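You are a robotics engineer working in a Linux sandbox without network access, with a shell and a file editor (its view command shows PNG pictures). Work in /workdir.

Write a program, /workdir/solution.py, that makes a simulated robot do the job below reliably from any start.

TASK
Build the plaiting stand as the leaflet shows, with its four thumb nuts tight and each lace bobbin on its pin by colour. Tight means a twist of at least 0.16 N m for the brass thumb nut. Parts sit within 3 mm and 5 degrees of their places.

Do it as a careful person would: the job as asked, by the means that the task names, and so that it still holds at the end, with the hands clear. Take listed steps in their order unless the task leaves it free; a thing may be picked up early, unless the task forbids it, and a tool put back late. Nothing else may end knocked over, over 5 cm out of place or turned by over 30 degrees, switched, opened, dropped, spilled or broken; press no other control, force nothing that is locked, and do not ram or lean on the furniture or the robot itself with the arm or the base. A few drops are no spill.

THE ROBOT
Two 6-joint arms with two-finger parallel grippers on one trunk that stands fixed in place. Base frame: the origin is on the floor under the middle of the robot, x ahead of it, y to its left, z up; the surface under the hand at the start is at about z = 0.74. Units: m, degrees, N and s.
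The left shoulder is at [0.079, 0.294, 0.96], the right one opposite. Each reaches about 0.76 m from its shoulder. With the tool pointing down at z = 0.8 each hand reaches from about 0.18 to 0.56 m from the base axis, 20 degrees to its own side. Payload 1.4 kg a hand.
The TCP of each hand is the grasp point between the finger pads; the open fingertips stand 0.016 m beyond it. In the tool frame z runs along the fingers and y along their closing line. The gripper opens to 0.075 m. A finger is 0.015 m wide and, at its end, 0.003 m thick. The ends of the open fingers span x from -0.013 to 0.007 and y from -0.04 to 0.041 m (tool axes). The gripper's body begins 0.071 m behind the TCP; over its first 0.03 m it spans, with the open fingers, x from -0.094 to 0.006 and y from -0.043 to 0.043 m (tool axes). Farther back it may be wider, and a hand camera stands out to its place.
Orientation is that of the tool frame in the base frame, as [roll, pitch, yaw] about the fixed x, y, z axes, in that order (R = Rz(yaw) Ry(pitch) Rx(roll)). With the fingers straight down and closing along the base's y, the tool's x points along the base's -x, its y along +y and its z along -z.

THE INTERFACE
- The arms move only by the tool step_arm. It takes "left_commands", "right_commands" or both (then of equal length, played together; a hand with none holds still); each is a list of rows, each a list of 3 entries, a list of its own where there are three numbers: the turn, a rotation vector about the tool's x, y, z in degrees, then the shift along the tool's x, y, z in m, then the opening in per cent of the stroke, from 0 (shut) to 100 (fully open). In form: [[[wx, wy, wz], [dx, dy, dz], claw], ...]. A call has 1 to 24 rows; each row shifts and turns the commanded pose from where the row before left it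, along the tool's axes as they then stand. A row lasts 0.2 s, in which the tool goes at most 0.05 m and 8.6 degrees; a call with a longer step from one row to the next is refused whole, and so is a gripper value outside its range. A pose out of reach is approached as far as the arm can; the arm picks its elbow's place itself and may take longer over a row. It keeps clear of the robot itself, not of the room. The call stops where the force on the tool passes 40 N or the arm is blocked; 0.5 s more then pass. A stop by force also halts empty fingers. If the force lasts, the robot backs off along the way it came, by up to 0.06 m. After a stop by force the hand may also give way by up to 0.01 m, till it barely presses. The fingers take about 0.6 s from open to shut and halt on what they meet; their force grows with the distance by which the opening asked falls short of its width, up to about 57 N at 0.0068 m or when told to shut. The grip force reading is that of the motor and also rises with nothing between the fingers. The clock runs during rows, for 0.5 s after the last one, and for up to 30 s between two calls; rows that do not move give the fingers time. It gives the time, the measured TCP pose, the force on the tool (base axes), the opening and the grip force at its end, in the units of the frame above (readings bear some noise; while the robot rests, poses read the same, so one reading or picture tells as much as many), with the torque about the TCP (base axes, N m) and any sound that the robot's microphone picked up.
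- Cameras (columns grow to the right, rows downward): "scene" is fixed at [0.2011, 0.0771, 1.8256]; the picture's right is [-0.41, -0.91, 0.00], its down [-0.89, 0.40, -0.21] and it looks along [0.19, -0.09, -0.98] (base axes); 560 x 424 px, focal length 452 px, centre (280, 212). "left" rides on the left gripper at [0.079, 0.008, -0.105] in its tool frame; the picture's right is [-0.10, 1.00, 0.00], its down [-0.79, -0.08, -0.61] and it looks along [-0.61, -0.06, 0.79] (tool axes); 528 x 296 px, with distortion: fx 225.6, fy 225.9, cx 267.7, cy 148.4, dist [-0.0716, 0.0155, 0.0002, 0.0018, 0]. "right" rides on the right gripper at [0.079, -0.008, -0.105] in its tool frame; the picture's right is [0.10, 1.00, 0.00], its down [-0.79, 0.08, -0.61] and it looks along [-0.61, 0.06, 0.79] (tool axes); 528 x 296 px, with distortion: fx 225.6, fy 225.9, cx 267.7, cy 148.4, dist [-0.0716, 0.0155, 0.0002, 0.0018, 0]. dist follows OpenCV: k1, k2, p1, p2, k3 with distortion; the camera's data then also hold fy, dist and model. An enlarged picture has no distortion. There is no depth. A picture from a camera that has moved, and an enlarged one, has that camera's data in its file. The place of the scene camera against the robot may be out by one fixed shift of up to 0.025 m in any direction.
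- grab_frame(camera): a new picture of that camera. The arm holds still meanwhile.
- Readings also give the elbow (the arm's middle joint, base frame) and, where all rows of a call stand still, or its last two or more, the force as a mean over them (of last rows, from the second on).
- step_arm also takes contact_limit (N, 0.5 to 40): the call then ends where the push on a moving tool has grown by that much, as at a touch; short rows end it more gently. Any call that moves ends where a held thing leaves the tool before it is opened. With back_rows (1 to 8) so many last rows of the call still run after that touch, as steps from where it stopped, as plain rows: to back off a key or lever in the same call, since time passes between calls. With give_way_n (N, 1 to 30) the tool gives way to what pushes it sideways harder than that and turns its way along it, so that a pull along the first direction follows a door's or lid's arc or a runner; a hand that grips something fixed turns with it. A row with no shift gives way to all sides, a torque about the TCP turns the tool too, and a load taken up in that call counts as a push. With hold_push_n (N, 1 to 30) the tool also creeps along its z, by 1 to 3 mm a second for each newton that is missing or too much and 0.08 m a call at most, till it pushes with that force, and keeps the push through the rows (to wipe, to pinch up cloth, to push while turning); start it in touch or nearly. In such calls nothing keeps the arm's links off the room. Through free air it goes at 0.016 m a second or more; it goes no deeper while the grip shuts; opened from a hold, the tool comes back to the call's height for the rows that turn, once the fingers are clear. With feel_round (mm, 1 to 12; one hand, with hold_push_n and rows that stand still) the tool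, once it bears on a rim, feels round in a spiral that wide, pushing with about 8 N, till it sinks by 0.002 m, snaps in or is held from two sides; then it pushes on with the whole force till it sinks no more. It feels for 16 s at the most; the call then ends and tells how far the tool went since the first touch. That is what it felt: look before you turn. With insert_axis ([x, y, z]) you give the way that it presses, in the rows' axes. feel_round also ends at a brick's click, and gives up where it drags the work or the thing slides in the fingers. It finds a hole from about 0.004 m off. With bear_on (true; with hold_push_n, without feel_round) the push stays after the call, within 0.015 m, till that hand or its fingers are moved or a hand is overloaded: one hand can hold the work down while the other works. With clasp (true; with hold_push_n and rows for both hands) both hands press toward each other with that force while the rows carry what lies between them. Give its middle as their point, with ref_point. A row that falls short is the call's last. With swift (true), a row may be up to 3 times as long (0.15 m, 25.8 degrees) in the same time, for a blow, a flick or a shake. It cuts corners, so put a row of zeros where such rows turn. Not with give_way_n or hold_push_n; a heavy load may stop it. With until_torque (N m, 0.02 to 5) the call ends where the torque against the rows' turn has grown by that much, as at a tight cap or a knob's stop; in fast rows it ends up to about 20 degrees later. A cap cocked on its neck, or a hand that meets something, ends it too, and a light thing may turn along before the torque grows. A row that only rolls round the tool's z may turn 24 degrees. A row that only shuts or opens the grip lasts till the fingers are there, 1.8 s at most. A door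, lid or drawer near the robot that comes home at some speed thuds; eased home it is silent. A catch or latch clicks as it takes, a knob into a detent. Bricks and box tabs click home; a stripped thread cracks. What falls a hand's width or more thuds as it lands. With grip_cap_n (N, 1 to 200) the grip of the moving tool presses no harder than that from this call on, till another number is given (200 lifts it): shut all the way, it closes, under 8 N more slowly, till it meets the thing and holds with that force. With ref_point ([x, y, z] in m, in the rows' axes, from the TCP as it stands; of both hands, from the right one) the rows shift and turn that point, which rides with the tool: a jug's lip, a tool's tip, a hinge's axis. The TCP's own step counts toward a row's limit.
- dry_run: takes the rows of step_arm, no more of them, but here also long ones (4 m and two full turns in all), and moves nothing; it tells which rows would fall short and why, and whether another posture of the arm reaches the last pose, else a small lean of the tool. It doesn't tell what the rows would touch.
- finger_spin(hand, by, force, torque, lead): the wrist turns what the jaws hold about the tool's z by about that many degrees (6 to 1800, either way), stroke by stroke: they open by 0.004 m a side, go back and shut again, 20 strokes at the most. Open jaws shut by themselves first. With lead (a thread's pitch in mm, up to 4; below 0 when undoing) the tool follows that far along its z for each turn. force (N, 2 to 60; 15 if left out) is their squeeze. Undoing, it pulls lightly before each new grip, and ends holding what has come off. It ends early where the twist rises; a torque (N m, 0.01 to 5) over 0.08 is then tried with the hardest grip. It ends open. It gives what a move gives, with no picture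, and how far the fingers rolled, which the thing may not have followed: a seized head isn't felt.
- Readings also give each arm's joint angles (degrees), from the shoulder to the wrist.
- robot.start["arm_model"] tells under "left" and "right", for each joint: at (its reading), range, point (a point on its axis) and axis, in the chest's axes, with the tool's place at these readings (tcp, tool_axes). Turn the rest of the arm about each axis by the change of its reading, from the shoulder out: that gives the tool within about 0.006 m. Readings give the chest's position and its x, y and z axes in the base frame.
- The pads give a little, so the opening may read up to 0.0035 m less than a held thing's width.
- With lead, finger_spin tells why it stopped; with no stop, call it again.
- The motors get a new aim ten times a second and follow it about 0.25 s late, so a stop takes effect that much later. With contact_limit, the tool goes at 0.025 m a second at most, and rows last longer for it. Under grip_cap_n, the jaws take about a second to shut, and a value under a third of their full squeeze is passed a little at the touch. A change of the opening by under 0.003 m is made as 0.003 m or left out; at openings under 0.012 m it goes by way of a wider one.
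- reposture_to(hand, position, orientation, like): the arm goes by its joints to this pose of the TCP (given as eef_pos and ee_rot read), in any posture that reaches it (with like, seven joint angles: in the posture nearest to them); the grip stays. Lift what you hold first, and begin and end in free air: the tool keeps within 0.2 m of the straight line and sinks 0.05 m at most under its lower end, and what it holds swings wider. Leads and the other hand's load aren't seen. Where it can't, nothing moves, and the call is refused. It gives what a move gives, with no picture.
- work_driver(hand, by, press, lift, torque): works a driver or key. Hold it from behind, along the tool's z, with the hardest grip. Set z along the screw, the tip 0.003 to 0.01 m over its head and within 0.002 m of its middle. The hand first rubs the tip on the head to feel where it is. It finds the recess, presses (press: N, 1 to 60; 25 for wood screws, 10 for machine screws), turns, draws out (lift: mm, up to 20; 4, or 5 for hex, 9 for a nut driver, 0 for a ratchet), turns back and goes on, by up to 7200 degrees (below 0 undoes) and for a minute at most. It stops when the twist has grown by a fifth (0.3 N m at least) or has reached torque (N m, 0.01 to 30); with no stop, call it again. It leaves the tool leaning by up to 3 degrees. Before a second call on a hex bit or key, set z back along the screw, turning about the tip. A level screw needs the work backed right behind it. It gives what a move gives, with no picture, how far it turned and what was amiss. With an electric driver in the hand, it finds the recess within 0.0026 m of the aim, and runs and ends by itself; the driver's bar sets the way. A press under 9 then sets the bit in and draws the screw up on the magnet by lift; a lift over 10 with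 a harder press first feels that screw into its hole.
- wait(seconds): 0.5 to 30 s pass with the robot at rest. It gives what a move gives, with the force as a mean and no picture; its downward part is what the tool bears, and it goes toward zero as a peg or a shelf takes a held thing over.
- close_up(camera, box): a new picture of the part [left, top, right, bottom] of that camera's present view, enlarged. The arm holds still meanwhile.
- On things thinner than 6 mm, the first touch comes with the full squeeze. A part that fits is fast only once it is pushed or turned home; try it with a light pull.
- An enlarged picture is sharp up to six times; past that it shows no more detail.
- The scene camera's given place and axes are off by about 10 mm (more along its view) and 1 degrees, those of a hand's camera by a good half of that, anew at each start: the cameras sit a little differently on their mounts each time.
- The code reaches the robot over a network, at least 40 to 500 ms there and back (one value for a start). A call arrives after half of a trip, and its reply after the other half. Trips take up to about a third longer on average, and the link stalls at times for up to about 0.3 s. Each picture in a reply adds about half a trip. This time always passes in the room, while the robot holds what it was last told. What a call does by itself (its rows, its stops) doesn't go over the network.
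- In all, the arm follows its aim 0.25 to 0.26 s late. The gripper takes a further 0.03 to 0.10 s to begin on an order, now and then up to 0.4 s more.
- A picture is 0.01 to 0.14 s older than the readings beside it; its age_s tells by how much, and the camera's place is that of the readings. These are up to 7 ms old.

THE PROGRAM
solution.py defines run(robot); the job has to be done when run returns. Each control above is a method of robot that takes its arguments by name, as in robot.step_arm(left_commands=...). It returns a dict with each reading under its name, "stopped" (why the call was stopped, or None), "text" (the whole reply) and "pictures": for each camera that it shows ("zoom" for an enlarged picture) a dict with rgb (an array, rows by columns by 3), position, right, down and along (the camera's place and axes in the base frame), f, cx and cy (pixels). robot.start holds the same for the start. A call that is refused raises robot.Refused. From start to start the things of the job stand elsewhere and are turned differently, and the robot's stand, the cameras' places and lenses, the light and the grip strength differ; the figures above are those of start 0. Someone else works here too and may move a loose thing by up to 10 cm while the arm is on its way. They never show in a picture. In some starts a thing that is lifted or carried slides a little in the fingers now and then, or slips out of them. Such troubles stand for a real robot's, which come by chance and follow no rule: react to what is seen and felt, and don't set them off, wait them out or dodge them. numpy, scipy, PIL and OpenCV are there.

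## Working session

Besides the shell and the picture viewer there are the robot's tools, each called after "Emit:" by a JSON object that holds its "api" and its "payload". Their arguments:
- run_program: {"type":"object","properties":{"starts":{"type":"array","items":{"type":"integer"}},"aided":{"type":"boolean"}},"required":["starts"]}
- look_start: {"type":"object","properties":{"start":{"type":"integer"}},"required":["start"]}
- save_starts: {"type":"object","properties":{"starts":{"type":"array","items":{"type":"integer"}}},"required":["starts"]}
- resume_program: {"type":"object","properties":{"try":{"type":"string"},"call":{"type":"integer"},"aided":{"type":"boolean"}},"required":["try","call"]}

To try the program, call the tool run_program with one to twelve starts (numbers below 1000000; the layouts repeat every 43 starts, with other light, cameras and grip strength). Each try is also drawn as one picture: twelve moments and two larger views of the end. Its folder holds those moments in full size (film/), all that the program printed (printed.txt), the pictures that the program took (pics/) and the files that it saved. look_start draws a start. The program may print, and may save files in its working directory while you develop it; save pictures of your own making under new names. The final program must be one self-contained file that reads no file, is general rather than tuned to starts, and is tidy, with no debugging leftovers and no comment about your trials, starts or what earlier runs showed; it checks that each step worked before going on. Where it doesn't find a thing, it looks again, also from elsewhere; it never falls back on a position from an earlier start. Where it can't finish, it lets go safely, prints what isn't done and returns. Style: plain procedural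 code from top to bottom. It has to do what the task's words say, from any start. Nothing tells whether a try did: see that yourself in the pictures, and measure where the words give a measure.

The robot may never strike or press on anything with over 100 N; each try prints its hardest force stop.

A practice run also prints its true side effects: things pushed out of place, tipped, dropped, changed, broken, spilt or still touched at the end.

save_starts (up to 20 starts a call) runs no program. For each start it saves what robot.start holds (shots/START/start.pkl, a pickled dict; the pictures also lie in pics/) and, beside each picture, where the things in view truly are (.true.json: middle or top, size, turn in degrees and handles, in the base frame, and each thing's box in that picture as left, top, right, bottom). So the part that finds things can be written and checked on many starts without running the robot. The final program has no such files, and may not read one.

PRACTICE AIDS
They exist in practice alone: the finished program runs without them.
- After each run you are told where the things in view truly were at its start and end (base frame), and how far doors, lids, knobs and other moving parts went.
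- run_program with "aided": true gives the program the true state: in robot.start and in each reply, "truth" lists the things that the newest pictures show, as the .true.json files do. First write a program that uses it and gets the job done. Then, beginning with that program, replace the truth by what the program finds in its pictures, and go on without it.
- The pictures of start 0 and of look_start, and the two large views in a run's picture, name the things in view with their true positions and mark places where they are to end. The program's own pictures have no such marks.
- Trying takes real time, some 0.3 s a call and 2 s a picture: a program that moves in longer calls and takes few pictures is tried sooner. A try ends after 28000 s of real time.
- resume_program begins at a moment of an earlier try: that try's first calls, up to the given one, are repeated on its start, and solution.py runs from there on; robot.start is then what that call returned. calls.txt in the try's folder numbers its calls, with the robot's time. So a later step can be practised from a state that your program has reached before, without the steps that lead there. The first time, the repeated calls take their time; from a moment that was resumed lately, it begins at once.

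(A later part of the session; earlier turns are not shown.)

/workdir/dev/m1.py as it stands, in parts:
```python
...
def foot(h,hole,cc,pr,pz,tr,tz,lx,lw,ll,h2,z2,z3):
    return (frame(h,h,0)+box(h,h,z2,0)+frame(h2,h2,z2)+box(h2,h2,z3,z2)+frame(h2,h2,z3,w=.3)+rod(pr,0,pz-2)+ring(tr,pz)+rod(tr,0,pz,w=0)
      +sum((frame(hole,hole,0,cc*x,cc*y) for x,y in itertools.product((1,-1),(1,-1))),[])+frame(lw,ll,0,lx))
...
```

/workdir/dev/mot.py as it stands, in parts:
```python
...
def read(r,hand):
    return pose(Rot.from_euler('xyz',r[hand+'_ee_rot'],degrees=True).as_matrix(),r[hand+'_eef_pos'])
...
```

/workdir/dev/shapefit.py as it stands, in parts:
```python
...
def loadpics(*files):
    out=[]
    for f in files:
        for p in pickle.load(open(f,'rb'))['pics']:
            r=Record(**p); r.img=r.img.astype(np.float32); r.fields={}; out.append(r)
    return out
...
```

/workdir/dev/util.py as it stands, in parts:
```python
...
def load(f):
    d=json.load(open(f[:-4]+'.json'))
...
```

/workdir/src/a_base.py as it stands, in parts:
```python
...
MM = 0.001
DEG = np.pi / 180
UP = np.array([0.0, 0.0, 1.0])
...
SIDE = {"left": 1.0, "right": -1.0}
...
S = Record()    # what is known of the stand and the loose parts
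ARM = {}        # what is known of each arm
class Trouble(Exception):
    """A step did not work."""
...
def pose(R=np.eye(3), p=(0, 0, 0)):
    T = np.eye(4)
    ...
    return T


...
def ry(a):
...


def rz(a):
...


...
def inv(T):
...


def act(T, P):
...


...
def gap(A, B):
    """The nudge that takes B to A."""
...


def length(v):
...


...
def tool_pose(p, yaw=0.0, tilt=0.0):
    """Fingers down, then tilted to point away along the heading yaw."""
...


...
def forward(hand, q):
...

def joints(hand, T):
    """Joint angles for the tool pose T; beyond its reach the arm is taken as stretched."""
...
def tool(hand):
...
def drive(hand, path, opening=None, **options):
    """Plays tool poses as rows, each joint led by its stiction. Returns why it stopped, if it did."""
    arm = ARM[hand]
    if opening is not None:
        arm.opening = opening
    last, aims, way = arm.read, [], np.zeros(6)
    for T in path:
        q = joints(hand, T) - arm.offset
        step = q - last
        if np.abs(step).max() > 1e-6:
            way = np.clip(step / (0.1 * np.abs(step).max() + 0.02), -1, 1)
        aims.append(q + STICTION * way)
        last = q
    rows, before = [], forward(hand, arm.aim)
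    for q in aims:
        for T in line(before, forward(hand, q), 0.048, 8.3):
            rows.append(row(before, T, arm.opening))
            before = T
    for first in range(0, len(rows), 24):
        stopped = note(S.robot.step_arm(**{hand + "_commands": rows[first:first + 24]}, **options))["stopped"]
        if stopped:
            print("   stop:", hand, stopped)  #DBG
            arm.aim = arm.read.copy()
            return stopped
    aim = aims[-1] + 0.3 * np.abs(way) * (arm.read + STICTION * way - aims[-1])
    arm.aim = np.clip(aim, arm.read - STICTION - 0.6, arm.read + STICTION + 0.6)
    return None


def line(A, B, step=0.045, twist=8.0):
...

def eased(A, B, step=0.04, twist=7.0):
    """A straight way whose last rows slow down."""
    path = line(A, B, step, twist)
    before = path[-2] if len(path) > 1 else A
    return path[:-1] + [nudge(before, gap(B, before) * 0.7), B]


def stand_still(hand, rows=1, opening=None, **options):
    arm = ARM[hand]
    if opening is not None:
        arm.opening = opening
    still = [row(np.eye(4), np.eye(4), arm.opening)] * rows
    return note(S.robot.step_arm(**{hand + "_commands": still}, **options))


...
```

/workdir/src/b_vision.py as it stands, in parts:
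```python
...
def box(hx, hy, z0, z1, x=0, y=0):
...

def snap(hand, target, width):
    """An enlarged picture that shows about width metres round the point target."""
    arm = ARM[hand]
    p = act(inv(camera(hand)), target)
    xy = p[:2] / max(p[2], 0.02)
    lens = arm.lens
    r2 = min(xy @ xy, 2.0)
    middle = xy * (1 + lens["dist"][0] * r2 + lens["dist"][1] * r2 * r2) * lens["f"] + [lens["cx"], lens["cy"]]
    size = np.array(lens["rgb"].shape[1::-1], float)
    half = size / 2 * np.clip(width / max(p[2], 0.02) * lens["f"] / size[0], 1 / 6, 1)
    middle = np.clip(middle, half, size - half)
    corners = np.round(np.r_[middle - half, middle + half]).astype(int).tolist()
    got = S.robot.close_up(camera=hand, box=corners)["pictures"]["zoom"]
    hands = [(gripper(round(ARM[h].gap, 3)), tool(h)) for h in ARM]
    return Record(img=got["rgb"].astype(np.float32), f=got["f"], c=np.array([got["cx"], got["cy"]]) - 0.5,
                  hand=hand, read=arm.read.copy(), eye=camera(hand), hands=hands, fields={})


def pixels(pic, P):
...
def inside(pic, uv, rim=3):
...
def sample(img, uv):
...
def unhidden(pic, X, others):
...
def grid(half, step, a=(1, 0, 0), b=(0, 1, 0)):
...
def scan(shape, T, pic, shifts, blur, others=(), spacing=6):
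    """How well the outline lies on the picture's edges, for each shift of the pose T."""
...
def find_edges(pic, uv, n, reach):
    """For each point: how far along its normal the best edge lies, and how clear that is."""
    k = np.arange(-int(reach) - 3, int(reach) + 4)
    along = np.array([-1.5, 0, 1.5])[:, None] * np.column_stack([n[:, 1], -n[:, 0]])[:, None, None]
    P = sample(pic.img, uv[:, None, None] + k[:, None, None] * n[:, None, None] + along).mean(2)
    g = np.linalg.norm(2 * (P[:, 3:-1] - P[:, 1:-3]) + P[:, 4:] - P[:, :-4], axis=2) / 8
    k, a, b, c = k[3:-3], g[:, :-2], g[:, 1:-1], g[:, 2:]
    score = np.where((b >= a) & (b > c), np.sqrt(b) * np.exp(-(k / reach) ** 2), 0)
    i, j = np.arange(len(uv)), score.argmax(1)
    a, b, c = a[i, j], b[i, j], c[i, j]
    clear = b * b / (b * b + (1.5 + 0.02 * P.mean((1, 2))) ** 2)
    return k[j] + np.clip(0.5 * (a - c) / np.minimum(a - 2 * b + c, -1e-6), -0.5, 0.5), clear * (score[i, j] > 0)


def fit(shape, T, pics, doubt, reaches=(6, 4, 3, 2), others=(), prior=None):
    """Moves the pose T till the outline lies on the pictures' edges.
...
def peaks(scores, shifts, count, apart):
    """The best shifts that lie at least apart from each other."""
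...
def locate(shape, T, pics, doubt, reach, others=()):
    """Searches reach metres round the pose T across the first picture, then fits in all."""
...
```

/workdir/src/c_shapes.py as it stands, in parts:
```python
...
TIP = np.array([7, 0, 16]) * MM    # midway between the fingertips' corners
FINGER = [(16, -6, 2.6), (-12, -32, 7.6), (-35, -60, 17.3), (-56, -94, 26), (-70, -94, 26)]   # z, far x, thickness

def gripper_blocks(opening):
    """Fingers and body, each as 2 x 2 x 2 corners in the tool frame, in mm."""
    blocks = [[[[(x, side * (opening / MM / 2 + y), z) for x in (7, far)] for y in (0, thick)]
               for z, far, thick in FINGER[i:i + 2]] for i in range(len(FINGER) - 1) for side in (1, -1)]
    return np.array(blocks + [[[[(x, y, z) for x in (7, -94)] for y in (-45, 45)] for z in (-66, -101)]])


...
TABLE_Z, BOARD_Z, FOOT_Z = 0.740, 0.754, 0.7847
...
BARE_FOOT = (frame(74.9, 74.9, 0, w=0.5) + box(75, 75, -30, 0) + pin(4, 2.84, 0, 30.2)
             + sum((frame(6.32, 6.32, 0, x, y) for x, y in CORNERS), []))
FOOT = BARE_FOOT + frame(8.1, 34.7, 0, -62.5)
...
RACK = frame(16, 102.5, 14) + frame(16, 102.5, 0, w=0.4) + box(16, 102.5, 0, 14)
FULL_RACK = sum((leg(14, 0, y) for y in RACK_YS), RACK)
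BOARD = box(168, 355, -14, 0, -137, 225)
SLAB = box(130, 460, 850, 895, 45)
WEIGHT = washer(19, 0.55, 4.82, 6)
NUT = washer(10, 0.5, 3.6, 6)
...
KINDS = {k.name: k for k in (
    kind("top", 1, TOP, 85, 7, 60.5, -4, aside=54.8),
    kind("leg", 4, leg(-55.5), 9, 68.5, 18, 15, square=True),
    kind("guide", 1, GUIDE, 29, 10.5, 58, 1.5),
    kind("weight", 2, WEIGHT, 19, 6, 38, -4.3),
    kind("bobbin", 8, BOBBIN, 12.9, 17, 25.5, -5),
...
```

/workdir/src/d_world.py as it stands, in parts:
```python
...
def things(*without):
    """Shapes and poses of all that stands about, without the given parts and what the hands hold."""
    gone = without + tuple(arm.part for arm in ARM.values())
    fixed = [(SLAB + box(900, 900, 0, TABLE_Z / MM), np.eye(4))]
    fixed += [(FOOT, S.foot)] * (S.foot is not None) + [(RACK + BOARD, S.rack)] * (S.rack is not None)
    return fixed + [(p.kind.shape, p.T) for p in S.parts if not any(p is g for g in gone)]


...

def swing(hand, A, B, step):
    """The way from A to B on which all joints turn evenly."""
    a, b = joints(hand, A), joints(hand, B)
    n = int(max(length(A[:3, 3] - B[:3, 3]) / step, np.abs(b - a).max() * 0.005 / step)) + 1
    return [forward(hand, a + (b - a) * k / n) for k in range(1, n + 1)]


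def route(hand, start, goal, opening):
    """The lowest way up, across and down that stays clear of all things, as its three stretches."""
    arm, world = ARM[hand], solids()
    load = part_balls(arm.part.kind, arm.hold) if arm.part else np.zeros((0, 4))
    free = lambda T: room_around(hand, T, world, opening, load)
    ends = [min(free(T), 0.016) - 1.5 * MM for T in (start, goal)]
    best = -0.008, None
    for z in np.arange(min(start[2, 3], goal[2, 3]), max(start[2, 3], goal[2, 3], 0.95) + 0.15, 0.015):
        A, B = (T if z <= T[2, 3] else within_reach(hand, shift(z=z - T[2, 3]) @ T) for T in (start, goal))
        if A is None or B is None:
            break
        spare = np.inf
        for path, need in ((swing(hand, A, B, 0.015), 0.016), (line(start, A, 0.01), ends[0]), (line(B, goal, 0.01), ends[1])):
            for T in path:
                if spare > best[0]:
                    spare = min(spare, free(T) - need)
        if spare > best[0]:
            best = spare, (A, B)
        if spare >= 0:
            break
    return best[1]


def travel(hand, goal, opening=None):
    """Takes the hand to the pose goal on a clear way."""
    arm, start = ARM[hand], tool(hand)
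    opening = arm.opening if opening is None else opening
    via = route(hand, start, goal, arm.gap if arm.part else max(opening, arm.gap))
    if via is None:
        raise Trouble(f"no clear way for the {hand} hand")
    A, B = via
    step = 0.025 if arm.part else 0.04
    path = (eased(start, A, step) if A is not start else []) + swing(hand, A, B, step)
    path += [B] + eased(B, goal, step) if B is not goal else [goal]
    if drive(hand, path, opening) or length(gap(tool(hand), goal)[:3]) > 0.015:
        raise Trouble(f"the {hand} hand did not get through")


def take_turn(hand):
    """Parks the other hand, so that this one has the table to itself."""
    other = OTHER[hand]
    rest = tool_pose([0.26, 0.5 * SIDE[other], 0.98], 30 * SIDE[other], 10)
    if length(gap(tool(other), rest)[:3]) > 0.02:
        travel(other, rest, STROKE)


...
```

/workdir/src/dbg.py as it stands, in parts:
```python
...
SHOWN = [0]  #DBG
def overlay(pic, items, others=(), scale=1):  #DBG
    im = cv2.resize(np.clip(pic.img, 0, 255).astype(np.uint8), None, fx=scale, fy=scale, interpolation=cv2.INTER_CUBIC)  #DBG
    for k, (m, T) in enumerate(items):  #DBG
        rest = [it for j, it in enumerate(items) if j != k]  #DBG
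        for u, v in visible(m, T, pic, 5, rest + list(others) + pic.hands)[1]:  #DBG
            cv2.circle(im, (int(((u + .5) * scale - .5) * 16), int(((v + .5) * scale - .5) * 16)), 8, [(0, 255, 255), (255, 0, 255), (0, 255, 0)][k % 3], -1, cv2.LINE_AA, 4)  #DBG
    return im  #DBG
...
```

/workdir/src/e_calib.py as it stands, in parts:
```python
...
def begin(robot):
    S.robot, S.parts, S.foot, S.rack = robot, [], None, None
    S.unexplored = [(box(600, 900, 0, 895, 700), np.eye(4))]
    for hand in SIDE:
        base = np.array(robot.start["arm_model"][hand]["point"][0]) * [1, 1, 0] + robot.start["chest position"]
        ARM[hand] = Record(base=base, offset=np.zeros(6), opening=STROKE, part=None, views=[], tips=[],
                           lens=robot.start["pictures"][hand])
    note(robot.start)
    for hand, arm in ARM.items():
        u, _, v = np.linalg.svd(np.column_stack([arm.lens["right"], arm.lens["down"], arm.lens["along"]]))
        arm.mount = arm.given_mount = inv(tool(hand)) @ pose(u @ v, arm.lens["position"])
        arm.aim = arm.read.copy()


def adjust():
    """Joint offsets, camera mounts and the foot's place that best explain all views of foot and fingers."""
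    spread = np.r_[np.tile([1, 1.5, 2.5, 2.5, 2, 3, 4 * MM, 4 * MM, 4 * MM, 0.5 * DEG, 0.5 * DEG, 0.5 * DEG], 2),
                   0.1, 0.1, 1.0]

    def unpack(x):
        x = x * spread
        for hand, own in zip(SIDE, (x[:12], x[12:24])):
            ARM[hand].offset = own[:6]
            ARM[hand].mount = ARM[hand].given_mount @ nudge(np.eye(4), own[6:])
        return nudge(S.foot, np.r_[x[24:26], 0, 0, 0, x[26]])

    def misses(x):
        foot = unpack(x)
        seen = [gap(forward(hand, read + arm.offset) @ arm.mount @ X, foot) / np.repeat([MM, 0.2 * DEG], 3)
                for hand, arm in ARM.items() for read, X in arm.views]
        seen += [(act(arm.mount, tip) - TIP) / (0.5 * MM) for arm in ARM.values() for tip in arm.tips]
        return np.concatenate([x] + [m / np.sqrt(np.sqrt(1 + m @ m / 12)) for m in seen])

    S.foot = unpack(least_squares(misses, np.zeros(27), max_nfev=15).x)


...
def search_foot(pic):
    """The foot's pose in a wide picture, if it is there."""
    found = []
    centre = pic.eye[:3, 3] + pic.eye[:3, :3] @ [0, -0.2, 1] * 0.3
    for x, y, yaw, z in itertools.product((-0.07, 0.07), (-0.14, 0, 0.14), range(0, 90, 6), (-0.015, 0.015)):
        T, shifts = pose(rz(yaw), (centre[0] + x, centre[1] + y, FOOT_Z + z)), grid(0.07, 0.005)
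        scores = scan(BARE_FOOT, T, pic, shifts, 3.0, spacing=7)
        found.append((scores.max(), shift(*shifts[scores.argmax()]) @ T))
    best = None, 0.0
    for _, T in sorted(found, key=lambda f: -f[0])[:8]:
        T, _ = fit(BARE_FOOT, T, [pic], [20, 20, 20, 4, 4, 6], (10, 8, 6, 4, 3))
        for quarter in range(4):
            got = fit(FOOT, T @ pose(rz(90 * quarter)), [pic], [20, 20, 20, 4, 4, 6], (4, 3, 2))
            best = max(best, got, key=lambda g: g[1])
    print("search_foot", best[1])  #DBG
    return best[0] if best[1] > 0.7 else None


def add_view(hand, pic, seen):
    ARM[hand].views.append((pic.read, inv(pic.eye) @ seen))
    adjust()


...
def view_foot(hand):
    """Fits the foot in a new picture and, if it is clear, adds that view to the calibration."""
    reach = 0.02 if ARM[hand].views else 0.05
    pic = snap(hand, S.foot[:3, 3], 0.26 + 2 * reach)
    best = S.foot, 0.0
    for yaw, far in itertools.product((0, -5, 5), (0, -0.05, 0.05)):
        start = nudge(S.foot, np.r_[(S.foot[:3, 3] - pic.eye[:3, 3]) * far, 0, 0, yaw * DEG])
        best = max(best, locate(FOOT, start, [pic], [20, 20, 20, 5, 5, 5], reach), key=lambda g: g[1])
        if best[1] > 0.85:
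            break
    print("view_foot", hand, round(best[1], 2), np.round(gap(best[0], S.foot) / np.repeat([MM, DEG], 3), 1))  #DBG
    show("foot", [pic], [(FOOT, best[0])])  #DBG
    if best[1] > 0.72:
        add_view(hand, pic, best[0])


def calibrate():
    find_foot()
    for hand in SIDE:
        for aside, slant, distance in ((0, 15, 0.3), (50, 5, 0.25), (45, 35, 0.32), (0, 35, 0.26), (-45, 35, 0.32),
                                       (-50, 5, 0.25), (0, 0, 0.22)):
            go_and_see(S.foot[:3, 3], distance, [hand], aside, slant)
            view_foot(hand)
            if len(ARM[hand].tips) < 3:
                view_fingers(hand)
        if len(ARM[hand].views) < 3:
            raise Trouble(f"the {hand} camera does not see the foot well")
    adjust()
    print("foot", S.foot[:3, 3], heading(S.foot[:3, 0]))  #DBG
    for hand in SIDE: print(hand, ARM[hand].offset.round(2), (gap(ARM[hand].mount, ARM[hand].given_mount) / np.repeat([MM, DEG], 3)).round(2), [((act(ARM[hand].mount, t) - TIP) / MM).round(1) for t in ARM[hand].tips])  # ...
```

```bash
cd /workdir/src; python3 - <<'E'
s=open('a_base.py').read()
a=s.index('def eased('); b=s.index('def stand_still(')
s=s[:a]+'''def swing(hand, A, B, step):
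    """The way from A to B on which all joints turn evenly."""
    a, b = joints(hand, A), joints(hand, B)
    n = int(max(length(A[:3, 3] - B[:3, 3]) / step, np.abs(b - a).max() * 0.005 / step)) + 1
    return [forward(hand, a + (b - a) * k / n) for k in range(1, n + 1)]


def eased(hand, way, step):
    """Rows along the poses of way that gather speed, go step metres each, and slow down."""
    Q = np.array([joints(hand, T) for T in way])
    moved = np.linalg.norm(np.diff([T[:3, 3] for T in way], axis=0), axis=1)
    done = np.r_[0, np.cumsum(np.maximum(moved, np.abs(np.diff(Q, axis=0)).max(1) * 0.006) + 1e-9)]
    n = int(done[-1] / step) + (3 if done[-1] > step / 2 else 1)
    speed = np.minimum(np.minimum(np.arange(1, n + 1) / 2, np.arange(n, 0, -1) / 3), 1)
    return [forward(hand, [np.interp(d, done, q) for q in Q.T]) for d in done[-1] * np.cumsum(speed) / speed.sum()]


def glide(hand, goal, step=0.01, opening=None, **options):
    """A straight move of the tool."""
    start = tool(hand)
    return drive(hand, eased(hand, [start] + line(start, goal, 0.005, 2), step), opening, **options)


'''+s[b:]
s=s.replace('''print("   stop:", hand, stopped)  #DBG''','''log("   stop:", hand, stopped)  #DBG''')
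open('a_base.py','w').write(s)

s=open('b_vision.py').read()
s=s.replace('''    got = S.robot.close_up(camera=hand, box=corners)["pictures"]["zoom"]
''','''    for _ in range(4):
        got = S.robot.close_up(camera=hand, box=corners)["pictures"]["zoom"]
        before, arm.read = tool(hand), joints(hand, stated_pose(got) @ inv(arm.given_mount))
        if length(gap(tool(hand), before)[:3]) < 0.6 * MM:
            break
        log("   still moving", hand, (gap(tool(hand), before)[:3] / MM).round(1))  #DBG
''')
s=s.replace('''def snap(hand''','''def stated_pose(picture):
    u, _, v = np.linalg.svd(np.column_stack([picture["right"], picture["down"], picture["along"]]))
    return pose(u @ v, picture["position"])


def snap(hand''')
s=s.replace('''    g = np.linalg.norm(2 * (P[:, 3:-1]''','''    level = P.mean((1, 2), keepdims=True) + 1
    P = level / 1.6 * (P / level) ** 1.6    # nearer to linear light, in which blur does not shift an edge
    g = np.linalg.norm(2 * (P[:, 3:-1]''').replace("(1.5 + 0.02 * P.mean((1, 2))) ** 2)","(1.5 + 0.02 * level.ravel()) ** 2)")
s+='''

def colour(pic, X, others=()):
    """The median colour at those of the points X that the picture shows."""
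    uv = pixels(pic, X)
    ok = inside(pic, uv) & unhidden(pic, X, list(others) + pic.hands)
    return np.median(sample(pic.img, uv[ok]), axis=0) + 1 if ok.sum() > 2 else None
'''
open('b_vision.py','w').write(s)

s=open('c_shapes.py').read()
s=s.replace("BOARD = box(168, 355, -14, 0, -137, 225)\nSLAB = box(130, 460, 850, 895, 45)","BOARD = box(168, 355, -14, 0, -137, 225)\nWALL = box(900, 50, 0, 900, 0, -490)\nSLAB = box(125, 460, 845, 895, 42)    # the robot's own front")
s=s.replace("(-56, -94, 26), (-70, -94, 26)","(-56, -94, 28), (-70, -94, 28)").replace("for y in (-45, 45)","for y in (-48, 48)")
open('c_shapes.py','w').write(s)

s=open('d_world.py').read()
a=s.index('def swing('); b=s.index('def route(')
s=s[:a]+s[b:]
s=s.replace("[(RACK + BOARD, S.rack)]","[(RACK + BOARD + WALL, S.rack)]")
s=s.replace('''    path = (eased(start, A, step) if A is not start else []) + swing(hand, A, B, step)
    path += [B] + eased(B, goal, step) if B is not goal else [goal]
''','''    ways = [[start] + line(start, A, 0.01), [A] + swing(hand, A, B, 0.01), [B] + line(B, goal, 0.01)]
    path = sum((eased(hand, way, step) for way in ways if length(gap(way[0], way[-1])) > 1e-6), []) + [goal]
''')
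s=s.replace("tool_pose([0.26, 0.5 * SIDE[other], 0.98], 30 * SIDE[other], 10)","tool_pose([0.24, 0.385 * SIDE[other], 1.0], 0, 5)")
open('d_world.py','w').write(s)

s=open('e_calib.py').read()
s=s.replace("S.unexplored = [(box(600, 900, 0, 895, 700), np.eye(4))]","S.unexplored = [(box(600, 900, 0, 895, 700) + box(900, 50, 0, 1600, 0, -555), np.eye(4))]")
s=s.replace('''        u, _, v = np.linalg.svd(np.column_stack([arm.lens["right"], arm.lens["down"], arm.lens["along"]]))
        arm.mount = arm.given_mount = inv(tool(hand)) @ pose(u @ v, arm.lens["position"])''','''        arm.mount = arm.given_mount = inv(tool(hand)) @ stated_pose(arm.lens)''')
s=s.replace("print(","log(")
s=s.replace("for read, X in arm.views]","for read, X, _ in arm.views]").replace("inv(pic.eye) @ seen))\n    adjust()","inv(pic.eye) @ seen, pic))\n    adjust()")
s=s.replace('''        T, _ = fit(BARE_FOOT, T, [pic], [20, 20, 20, 4, 4, 6], (10, 8, 6, 4, 3))
        for quarter in range(4):
            got = fit(FOOT, T @ pose(rz(90 * quarter)), [pic], [20, 20, 20, 4, 4, 6], (4, 3, 2))
            best = max(best, got, key=lambda g: g[1])
''','''        best = max(best, fit(BARE_FOOT, T, [pic], [20, 20, 20, 4, 4, 6], (10, 8, 6, 4, 3, 3, 2)), key=lambda g: g[1])
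''')
s=s.replace("locate(FOOT, start","locate(BARE_FOOT, start").replace("[(FOOT, best[0])]","[(BARE_FOOT, best[0])]")
s=s.replace('''def calibrate():''','''def label_side():
    """By how much the foot's frame has to be turned for the white label to lie toward -x."""
    patch = np.array([(-62.5 + x, y, 0) for x in (-6, 6) for y in range(-32, 33, 4)]) * MM
    brightness = []
    for quarter in range(4):
        seen = [colour(pic, act(pic.eye @ X @ pose(rz(90 * quarter)), patch)) for arm in ARM.values() for _, X, pic in arm.views]
        brightness.append(np.median([c.min() for c in seen if c is not None] or [0]))
    log("label", brightness)  #DBG
    if max(brightness) < 1.5 * sorted(brightness)[-2]:
        raise Trouble("the foot's label is not to be seen")
    return pose(rz(90 * np.argmax(brightness)))


def calibrate():''')
s=s.replace('''    adjust()
    log("foot"''','''    adjust()
    for hand, arm in ARM.items(): log(hand, "rms", np.sqrt(np.mean([(gap(forward(hand, r + arm.offset) @ arm.mount @ X, S.foot) / np.repeat([MM, DEG], 3)) ** 2 for r, X, _ in arm.views], 0)).round(2))  #DBG
    S.foot = S.foot @ label_side()
    for arm in ARM.values(): arm.views = []  #DBG
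    log("foot"''')
open('e_calib.py','w').write(s)
s=open('dbg.py').read()
s=s.replace("print(","log(")
s=s.replace("def overlay(","def log(*a):  #DBG\n    with open(\"log.txt\", \"a\") as f: print(*a, file=f)  #DBG\ndef overlay(",1)
open('dbg.py','w').write(s)
E
cat > f_find.py <<'E'


# ---------------------------------------------------------------- finding the parts

def floor_under(p):
    """The height of the table, or of the board, at p."""
    x, y, _ = act(inv(S.rack), p) / MM
    return BOARD_Z if abs(x + 137) < 168 and abs(y - 225) < 355 else TABLE_Z


def rest_height(k, R):
    return k.half * abs(R[2, 2]) + k.radius * np.hypot(R[0, 2], R[1, 2])


def attitudes(k, upset):
    """The ways in which a part may lie: upright, or else every other way."""
    if k.name == "top":
        return [rz(yaw) @ ry(slope) for yaw in range(0, 90, 6) for slope in ((-15, 15) if upset else (0,))]
    if not upset:
        return [np.eye(3)]
    if k.name == "leg":
        return [rz(yaw) @ ry(90) for yaw in range(0, 360, 6)]
    tilted = [rz(yaw) @ ry(slope) for yaw in range(0, 360, 45) for slope in (22, 45)]
    lying = [rz(yaw) @ ry(90) for yaw in range(0, 360 if k.name == "guide" else 180, 15)]
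    return tilted + lying + [ry(180)] * (k.name == "guide")


def on_ray(pic, p, z):
    eye = pic.eye[:3, 3]
    return eye + (p - eye) * (z - eye[2]) / (p[2] - eye[2])


def candidates(shape, pic, poses, centre, reach, others, count):
    """The best places for a shape within reach of centre, for each of poses (axes, height)."""
    found, cells = [], grid(reach + 0.035, 0.07) + [centre[0], centre[1], 0]
    shifts = grid(0.036, 1.5 * length(centre - pic.eye[:3, 3]) / pic.f + 0.5 * MM)
    for R, z in poses:
        for cell in (cells + z * UP)[inside(pic, pixels(pic, cells + z * UP), -40)]:
            scores = scan(shape, pose(R, cell), pic, shifts, 1.6, (), 5)
            found += [(score, pose(R, cell + d)) for score, d in peaks(scores, shifts, 2, 0.015)]
    kept = []
    for score, T in sorted(found, key=lambda f: -f[0]):
        if score > 0.25 and len(kept) < count and sum(length(T[:3, 3] - X[:3, 3]) < 0.012 for X in kept) < 2:
            if inside(pic, pixels(pic, T[:3, 3]), 10) and unhidden(pic, T[None, :3, 3], others + pic.hands)[0]:
                kept.append(T)
    return kept


def circle(T, r, z):
    a = np.arange(0, 360, 15) * DEG
    return act(T, np.column_stack([r * np.cos(a), r * np.sin(a), z + 0 * a]))
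E
python3 build.py; cd ../dev; cat > t2.py <<'E'
from shapefit import *
import glob,json,sys
def truth(s):
    seen={}
    for f in glob.glob(f'/workdir/shots/{s}/pics/*.true.json'):
        d=json.load(open(f))
        for t in (d if isinstance(d,list) else d.get('things',d)): seen[(t['name'],tuple(t['centre']))]=t
    return list(seen.values())
if __name__=='__main__':
  for s in map(int,sys.argv[1:]):
    keep,arms=pickle.load(open(glob.glob(f'/workdir/runs/010_start{s}/ck/*')[0],'rb')); ARM.update(arms); vars(S).update(keep)
    pics=loadpics(f'/workdir/runs/010_start{s}/dbg/021_survey.pkl'); tr=truth(s)
    bias=S.foot[:3,3]-np.r_[[t for t in tr if 'foot' in t['name']][0]['centre'][:2],FOOT_Z]
    t0=time.time(); res=[]
    for pic in pics:
        for T in candidates(FULL_RACK,pic,[(rz(y),BOARD_Z) for y in (-3,0,3)],S.foot[:3,3]+[.1,-.22,0],.08,[],2):
            res.append(fit(FULL_RACK,T,[pic],[10,10,4,.5,.5,3],(6,4,3,2)))
    print('rack',[(round(q,2),T[:3,3].round(3).tolist()) for T,q in sorted(res,key=lambda r:-r[1])[:4]],time.time()-t0)
    for k in KINDS.values():
        if k.name=='leg': continue
        t0=time.time(); res=[]
        for i,pic in enumerate(pics):
            c=on_ray(pic,act(pic.eye,[(264-pic.c[0])/pic.f,(148-pic.c[1])/pic.f,1]),BOARD_Z)
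            for T in candidates(k.shape,pic,[(R,BOARD_Z+k.half+(0.014 if k.name=='top' else 0)) for R in attitudes(k,False)],c,.25,[],2*k.count+2):
                T,q=fit(k.shape,T,[pic],[15,15,15,2,2,3],(4,3,2,2))
                near=min(tr,key=lambda t:length(T[:2,3]-bias[:2]-t['centre'][:2])); d=T[:3,3]-bias-near['centre']
                col=colour(pic,circle(T,k.radius*.6,k.half))
                res.append((round(q,2),i,near['name'][:10] if length(d[:2])<.02 else '-',(d/MM).round().astype(int).tolist() if length(d[:2])<.02 else (T[:3,3]/MM).round().astype(int).tolist(),None if col is None else col.astype(int).tolist()))
        print(k.name,round(time.time()-t0,1),*[r for r in sorted(res,key=lambda r:-r[0])[:k.count*2+4]],sep='\n  ' if len(sys.argv)==2 else ' ')
E
python3 t2.py 4
```

```text
990 lines
rack [(0.81, [0.56, -0.171, 0.753]), (0.81, [0.56, -0.171, 0.753]), (0.8, [0.556, -0.172, 0.748]), (0.8, [0.556, -0.172, 0.748])] 1.5080726146697998
top
  77.5
  (0.91, 8, 'round stan', [0, 0, -16], [172, 132, 87])
  (0.88, 7, 'round stan', [1, 0, -13], [185, 139, 92])
  (0.86, 6, 'round stan', [0, 2, -10], [228, 182, 129])
  (0.7, 6, 'round stan', [0, 2, -10], [228, 182, 129])
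  (0.68, 7, 'round stan', [1, 1, -13], [185, 140, 92])
guide
  2.3
  (0.78, 5, 'white lace', [-2, 1, -5], [245, 243, 247])
  (0.76, 6, 'round stan', [12, -2, -41], [75, 75, 81])
  (0.75, 2, 'white lace', [-3, -3, -2], [255, 255, 255])
  (0.75, 2, 'white lace', [-3, -3, -2], [255, 255, 255])
  (0.75, 4, 'white lace', [-1, 2, 0], [254, 249, 247])
  (0.6, 7, 'round stan', [11, -8, -31], [53, 50, 39])
weight
  1.4
  (0.91, 2, 'brass coun', [-1, -2, -1], [206, 166, 80])
  (0.9, 1, 'brass coun', [-4, -4, -5], [239, 200, 103])
  (0.9, 4, 'brass coun', [-2, 2, 0], [169, 126, 55])
  (0.87, 2, 'brass coun', [-3, -3, 0], [255, 255, 251])
  (0.57, 2, '-', [511, -170, 758], [60, 51, 43])
  (0.55, 2, '-', [511, -170, 758], [62, 51, 43])
  (0.53, 7, '-', [672, 270, 760], [224, 226, 231])
  (0.52, 1, 'red lace b', [12, 3, -13], [159, 102, 85])
bobbin
  2.5
  (0.88, 0, 'black lace', [-4, -4, -7], [64, 65, 72])
  (0.87, 0, 'teal lace ', [-3, -4, -6], [43, 123, 133])
  (0.86, 3, 'red lace b', [1, -3, -6], [148, 66, 69])
  (0.78, 0, 'red lace b', [-3, -3, -9], [135, 53, 51])
  (0.78, 3, 'red lace b', [-1, -4, -3], [125, 44, 41])
  (0.77, 2, 'black lace', [0, -2, 0], [39, 35, 35])
  (0.77, 2, 'red lace b', [2, -1, -3], [128, 46, 39])
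  (0.77, 3, 'teal lace ', [0, -3, -5], [56, 141, 154])
  (0.76, 3, 'orange lac', [-1, -4, -3], [198, 116, 66])
  (0.76, 3, '-', [514, -164, 768], [187, 107, 56])
  (0.75, 2, '-', [512, -161, 772], [194, 110, 56])
  (0.75, 3, 'black lace', [1, -3, -6], [55, 51, 53])
  (0.74, 1, 'black lace', [-4, -4, -3], [57, 48, 41])
  (0.73, 1, 'red lace b', [-2, -3, -6], [158, 69, 60])
  (0.72, 0, 'orange lac', [-4, -3, -9], [217, 137, 93])
  (0.72, 0, '-', [511, -164, 762], [205, 121, 71])
  (0.72, 2, 'teal lace ', [0, 0, -4], [54, 126, 135])
  (0.72, 2, 'red lace b', [-2, -2, 1], [132, 52, 47])
  (0.72, 2, 'red lace b', [-2, -2, 1], [132, 52, 47])
  (0.72, 2, '-', [512, -161, 772], [194, 110, 55])
nut
  1.3
  (0.96, 5, '-', [357, 354, 760], [228, 187, 92])
  (0.96, 5, '-', [358, 354, 760], [228, 187, 92])
  (0.96, 6, '-', [369, 178, 763], [251, 227, 121])
  (0.95, 5, '-', [378, 302, 761], [207, 164, 78])
  (0.94, 4, '-', [367, 174, 763], [190, 150, 70])
  (0.94, 8, '-', [356, 354, 761], [114, 85, 37])
  (0.93, 8, '-', [376, 303, 761], [122, 90, 39])
  (0.92, 5, '-', [365, 177, 761], [164, 123, 54])
  (0.77, 1, 'teal lace ', [7, 8, -9], [88, 152, 157])
  (0.73, 2, 'teal lace ', [10, 5, -6], [81, 133, 136])
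  (0.72, 2, 'teal lace ', [10, 5, -7], [81, 133, 136])
  (0.71, 1, 'teal lace ', [11, -4, -8], [81, 126, 127])
```

```bash
cd /workdir/src; wc -l *.py exp/*.py; cat a_base.py
```

```text
  256 a_base.py
  265 b_vision.py
   12 build.py
  112 c_shapes.py
  136 d_world.py
   37 dbg.py
  131 e_calib.py
   51 f_find.py
   52 exp/photo.py
   26 exp/survey.py
 1078 total
"""Builds the plaiting stand: weights, legs, top, thumb nuts, lace guide and bobbins.

Every part is found by fitting its outline to the hand cameras' pictures. The arms are first
calibrated on the stand's foot. While one hand sets a part, the other watches from the side.
Poses are 4 x 4 matrices in the base frame; shapes are written in millimetres.
"""
import functools
import itertools
from types import SimpleNamespace as Record

import cv2
import numpy as np
from scipy.optimize import least_squares
from scipy.spatial import ConvexHull
from scipy.spatial.transform import Rotation

MM = 0.001
DEG = np.pi / 180
UP = np.array([0.0, 0.0, 1.0])
DOWN = np.diag([-1.0, 1.0, -1.0])
SIDE = {"left": 1.0, "right": -1.0}
OTHER = {"left": "right", "right": "left"}

S = Record()    # what is known of the stand and the loose parts
ARM = {}        # what is known of each arm


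class Trouble(Exception):
    """A step did not work."""


# ---------------------------------------------------------------- poses

def pose(R=np.eye(3), p=(0, 0, 0)):
    T = np.eye(4)
    T[:3, :3], T[:3, 3] = R, p
    return T


def shift(x=0.0, y=0.0, z=0.0):
    return pose(p=(x, y, z))


def rx(a):
    c, s = np.cos(a * DEG), np.sin(a * DEG)
    return np.array([[1, 0, 0], [0, c, -s], [0, s, c]])


def ry(a):
    c, s = np.cos(a * DEG), np.sin(a * DEG)
    return np.array([[c, 0, s], [0, 1, 0], [-s, 0, c]])


def rz(a):
    c, s = np.cos(a * DEG), np.sin(a * DEG)
    return np.array([[c, -s, 0], [s, c, 0], [0, 0, 1]])


def turn(w):
    return cv2.Rodrigues(np.array(w, float))[0]


def rotvec(R):
    return Rotation.from_matrix(R).as_rotvec()


def inv(T):
    return pose(T[:3, :3].T, -T[:3, :3].T @ T[:3, 3])


def act(T, P):
    return np.asarray(P, float) @ T[:3, :3].T + T[:3, 3]


def nudge(T, d):
    """T shifted by d[:3] and turned by d[3:] about its own origin, in base axes."""
    return pose(turn(d[3:]) @ T[:3, :3], T[:3, 3] + d[:3])


def gap(A, B):
    """The nudge that takes B to A."""
    return np.r_[A[:3, 3] - B[:3, 3], rotvec(A[:3, :3] @ B[:3, :3].T)]


def length(v):
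    return float(np.linalg.norm(v))


def heading(v):
    return np.arctan2(v[1], v[0]) / DEG


def lean(T):
    return np.arccos(np.clip(T[2, 2], -1, 1)) / DEG


def tool_pose(p, yaw=0.0, tilt=0.0):
    """Fingers down, then tilted to point away along the heading yaw."""
    return pose(rz(yaw) @ ry(-tilt) @ DOWN, p)


# ---------------------------------------------------------------- kinematics

LIMITS = np.array([[-148, 173], [-88, 118], [22, 175], [-88, 88], [2, 178], [-118, 118.0]])
UPPER_ARM, FOREARM, WRIST, HAND = 0.264, np.array([0.245, 0, 0.06]), 0.074, np.array([0.044, 0, 0.1663])


def chain(hand, q):
    """Elbow, wrist and tool pose for the joint angles q."""
    s = SIDE[hand]
    R = rz(-s * q[0])
    shoulder = ARM[hand].base + 0.02 * R[:, 0]
    R = R @ ry(q[1])
    elbow = shoulder + UPPER_ARM * R[:, 2]
    R = R @ ry(q[2] - 90)
    wrist = elbow + R @ FOREARM
    R = R @ ry(q[3] - 90)
    p = wrist - WRIST * R[:, 2]
    R = R @ rx(s * (q[4] - 90)) @ rz(s * q[5]) @ DOWN
    return elbow, wrist, pose(R, p + R @ HAND)


def forward(hand, q):
    return chain(hand, q)[2]


def joints(hand, T):
    """Joint angles for the tool pose T; beyond its reach the arm is taken as stretched."""
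    s = SIDE[hand]
    w = T[:3, 3] - T[:3, :3] @ HAND - ARM[hand].base
    swing = heading(w)
    M = rz(-swing) @ T[:3, :3] @ DOWN
    pitch = np.arctan2(M[0, 2], M[2, 2]) / DEG
    roll = -np.arcsin(np.clip(M[1, 2], -1, 1)) / DEG
    spin = heading((ry(pitch) @ rx(roll)).T @ M[:, 0])
    r = np.hypot(w[0], w[1]) - 0.02 + WRIST * np.sin(pitch * DEG)
    z = w[2] + WRIST * np.cos(pitch * DEG)
    a, b, d = UPPER_ARM, length(FOREARM), max(np.hypot(r, z), 0.02)
    q2 = (np.arctan2(r, z) - np.arccos(np.clip((a * a + d * d - b * b) / (2 * a * d), -1, 1))) / DEG
    q3 = 180 - np.arccos(np.clip((a * a + b * b - d * d) / (2 * a * b), -1, 1)) / DEG + heading(FOREARM[[0, 2]])
    return np.array([-s * swing, q2, q3, pitch - q2 - q3 + 180, 90 + s * roll, s * spin])


def room(hand, T):
    """Degrees left to the nearest joint limit at the tool pose T; below zero out of reach."""
    q = joints(hand, T) - ARM[hand].offset
    return min((q - LIMITS[:, 0]).min(), (LIMITS[:, 1] - q).min())


def bearing(hand, p):
    return heading(np.asarray(p)[:2] - ARM[hand].base[:2])


# ---------------------------------------------------------------- moving the arms

STICTION = np.array([0.15, 0.5, 0.3, 0.2, 0.15, 0.2])   # degrees by which each joint trails its aim
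STROKE = 0.075


def note(reply):
    """Takes over the readings of a reply."""
    S.reply = reply
    for hand, arm in ARM.items():
        R = Rotation.from_euler("xyz", reply[hand + "_ee_rot"], degrees=True).as_matrix()
        arm.read = joints(hand, pose(R, reply[hand + "_eef_pos"]))
        arm.gap = reply[hand + "_finger_gap"]
    return reply


def tool(hand):
    return forward(hand, ARM[hand].read + ARM[hand].offset)


def camera(hand):
    return tool(hand) @ ARM[hand].mount


def row(A, B, opening):
    D = inv(A) @ B
    return [(rotvec(D[:3, :3]) / DEG).tolist(), D[:3, 3].tolist(), float(np.clip(100 * opening / STROKE, 0, 100))]


def drive(hand, path, opening=None, **options):
    """Plays tool poses as rows, each joint led by its stiction. Returns why it stopped, if it did."""
    arm = ARM[hand]
    if opening is not None:
        arm.opening = opening
    last, aims, way = arm.read, [], np.zeros(6)
    for T in path:
        q = joints(hand, T) - arm.offset
        step = q - last
        if np.abs(step).max() > 1e-6:
            way = np.clip(step / (0.1 * np.abs(step).max() + 0.02), -1, 1)
        aims.append(q + STICTION * way)
        last = q
    rows, before = [], forward(hand, arm.aim)
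    for q in aims:
        for T in line(before, forward(hand, q), 0.048, 8.3):
            rows.append(row(before, T, arm.opening))
            before = T
    for first in range(0, len(rows), 24):
        stopped = note(S.robot.step_arm(**{hand + "_commands": rows[first:first + 24]}, **options))["stopped"]
        if stopped:
            log("   stop:", hand, stopped)  #DBG
            arm.aim = arm.read.copy()
            return stopped
    aim = aims[-1] + 0.3 * np.abs(way) * (arm.read + STICTION * way - aims[-1])
    arm.aim = np.clip(aim, arm.read - STICTION - 0.6, arm.read + STICTION + 0.6)
    return None


def line(A, B, step=0.045, twist=8.0):
    d = gap(B, A)
    n = int(max(1, np.ceil(length(d[:3]) / step), np.ceil(length(d[3:]) / (twist * DEG))))
    return [nudge(A, d * k / n) for k in range(1, n + 1)]


def swing(hand, A, B, step):
    """The way from A to B on which all joints turn evenly."""
    a, b = joints(hand, A), joints(hand, B)
    n = int(max(length(A[:3, 3] - B[:3, 3]) / step, np.abs(b - a).max() * 0.005 / step)) + 1
    return [forward(hand, a + (b - a) * k / n) for k in range(1, n + 1)]


def eased(hand, way, step):
    """Rows along the poses of way that gather speed, go step metres each, and slow down."""
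    Q = np.array([joints(hand, T) for T in way])
    moved = np.linalg.norm(np.diff([T[:3, 3] for T in way], axis=0), axis=1)
    done = np.r_[0, np.cumsum(np.maximum(moved, np.abs(np.diff(Q, axis=0)).max(1) * 0.006) + 1e-9)]
    n = int(done[-1] / step) + (3 if done[-1] > step / 2 else 1)
    speed = np.minimum(np.minimum(np.arange(1, n + 1) / 2, np.arange(n, 0, -1) / 3), 1)
    return [forward(hand, [np.interp(d, done, q) for q in Q.T]) for d in done[-1] * np.cumsum(speed) / speed.sum()]


def glide(hand, goal, step=0.01, opening=None, **options):
    """A straight move of the tool."""
    start = tool(hand)
    return drive(hand, eased(hand, [start] + line(start, goal, 0.005, 2), step), opening, **options)


def stand_still(hand, rows=1, opening=None, **options):
    arm = ARM[hand]
    if opening is not None:
        arm.opening = opening
    still = [row(np.eye(4), np.eye(4), arm.opening)] * rows
    return note(S.robot.step_arm(**{hand + "_commands": still}, **options))


def settle(hand, goal, across=1.0 * MM, upright=2.0 * MM, tries=5, point=np.zeros(3)):
    """Repeats a small move until the point of the tool is near enough to where goal puts it."""
    for _ in range(tries):
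        miss = act(tool(hand), point) - act(goal, point)
        if length(miss[:2]) < across and abs(miss[2]) < upright and length(gap(tool(hand), goal)[3:]) < 1.2 * DEG:
            return True
        drive(hand, [goal])
    return False
```

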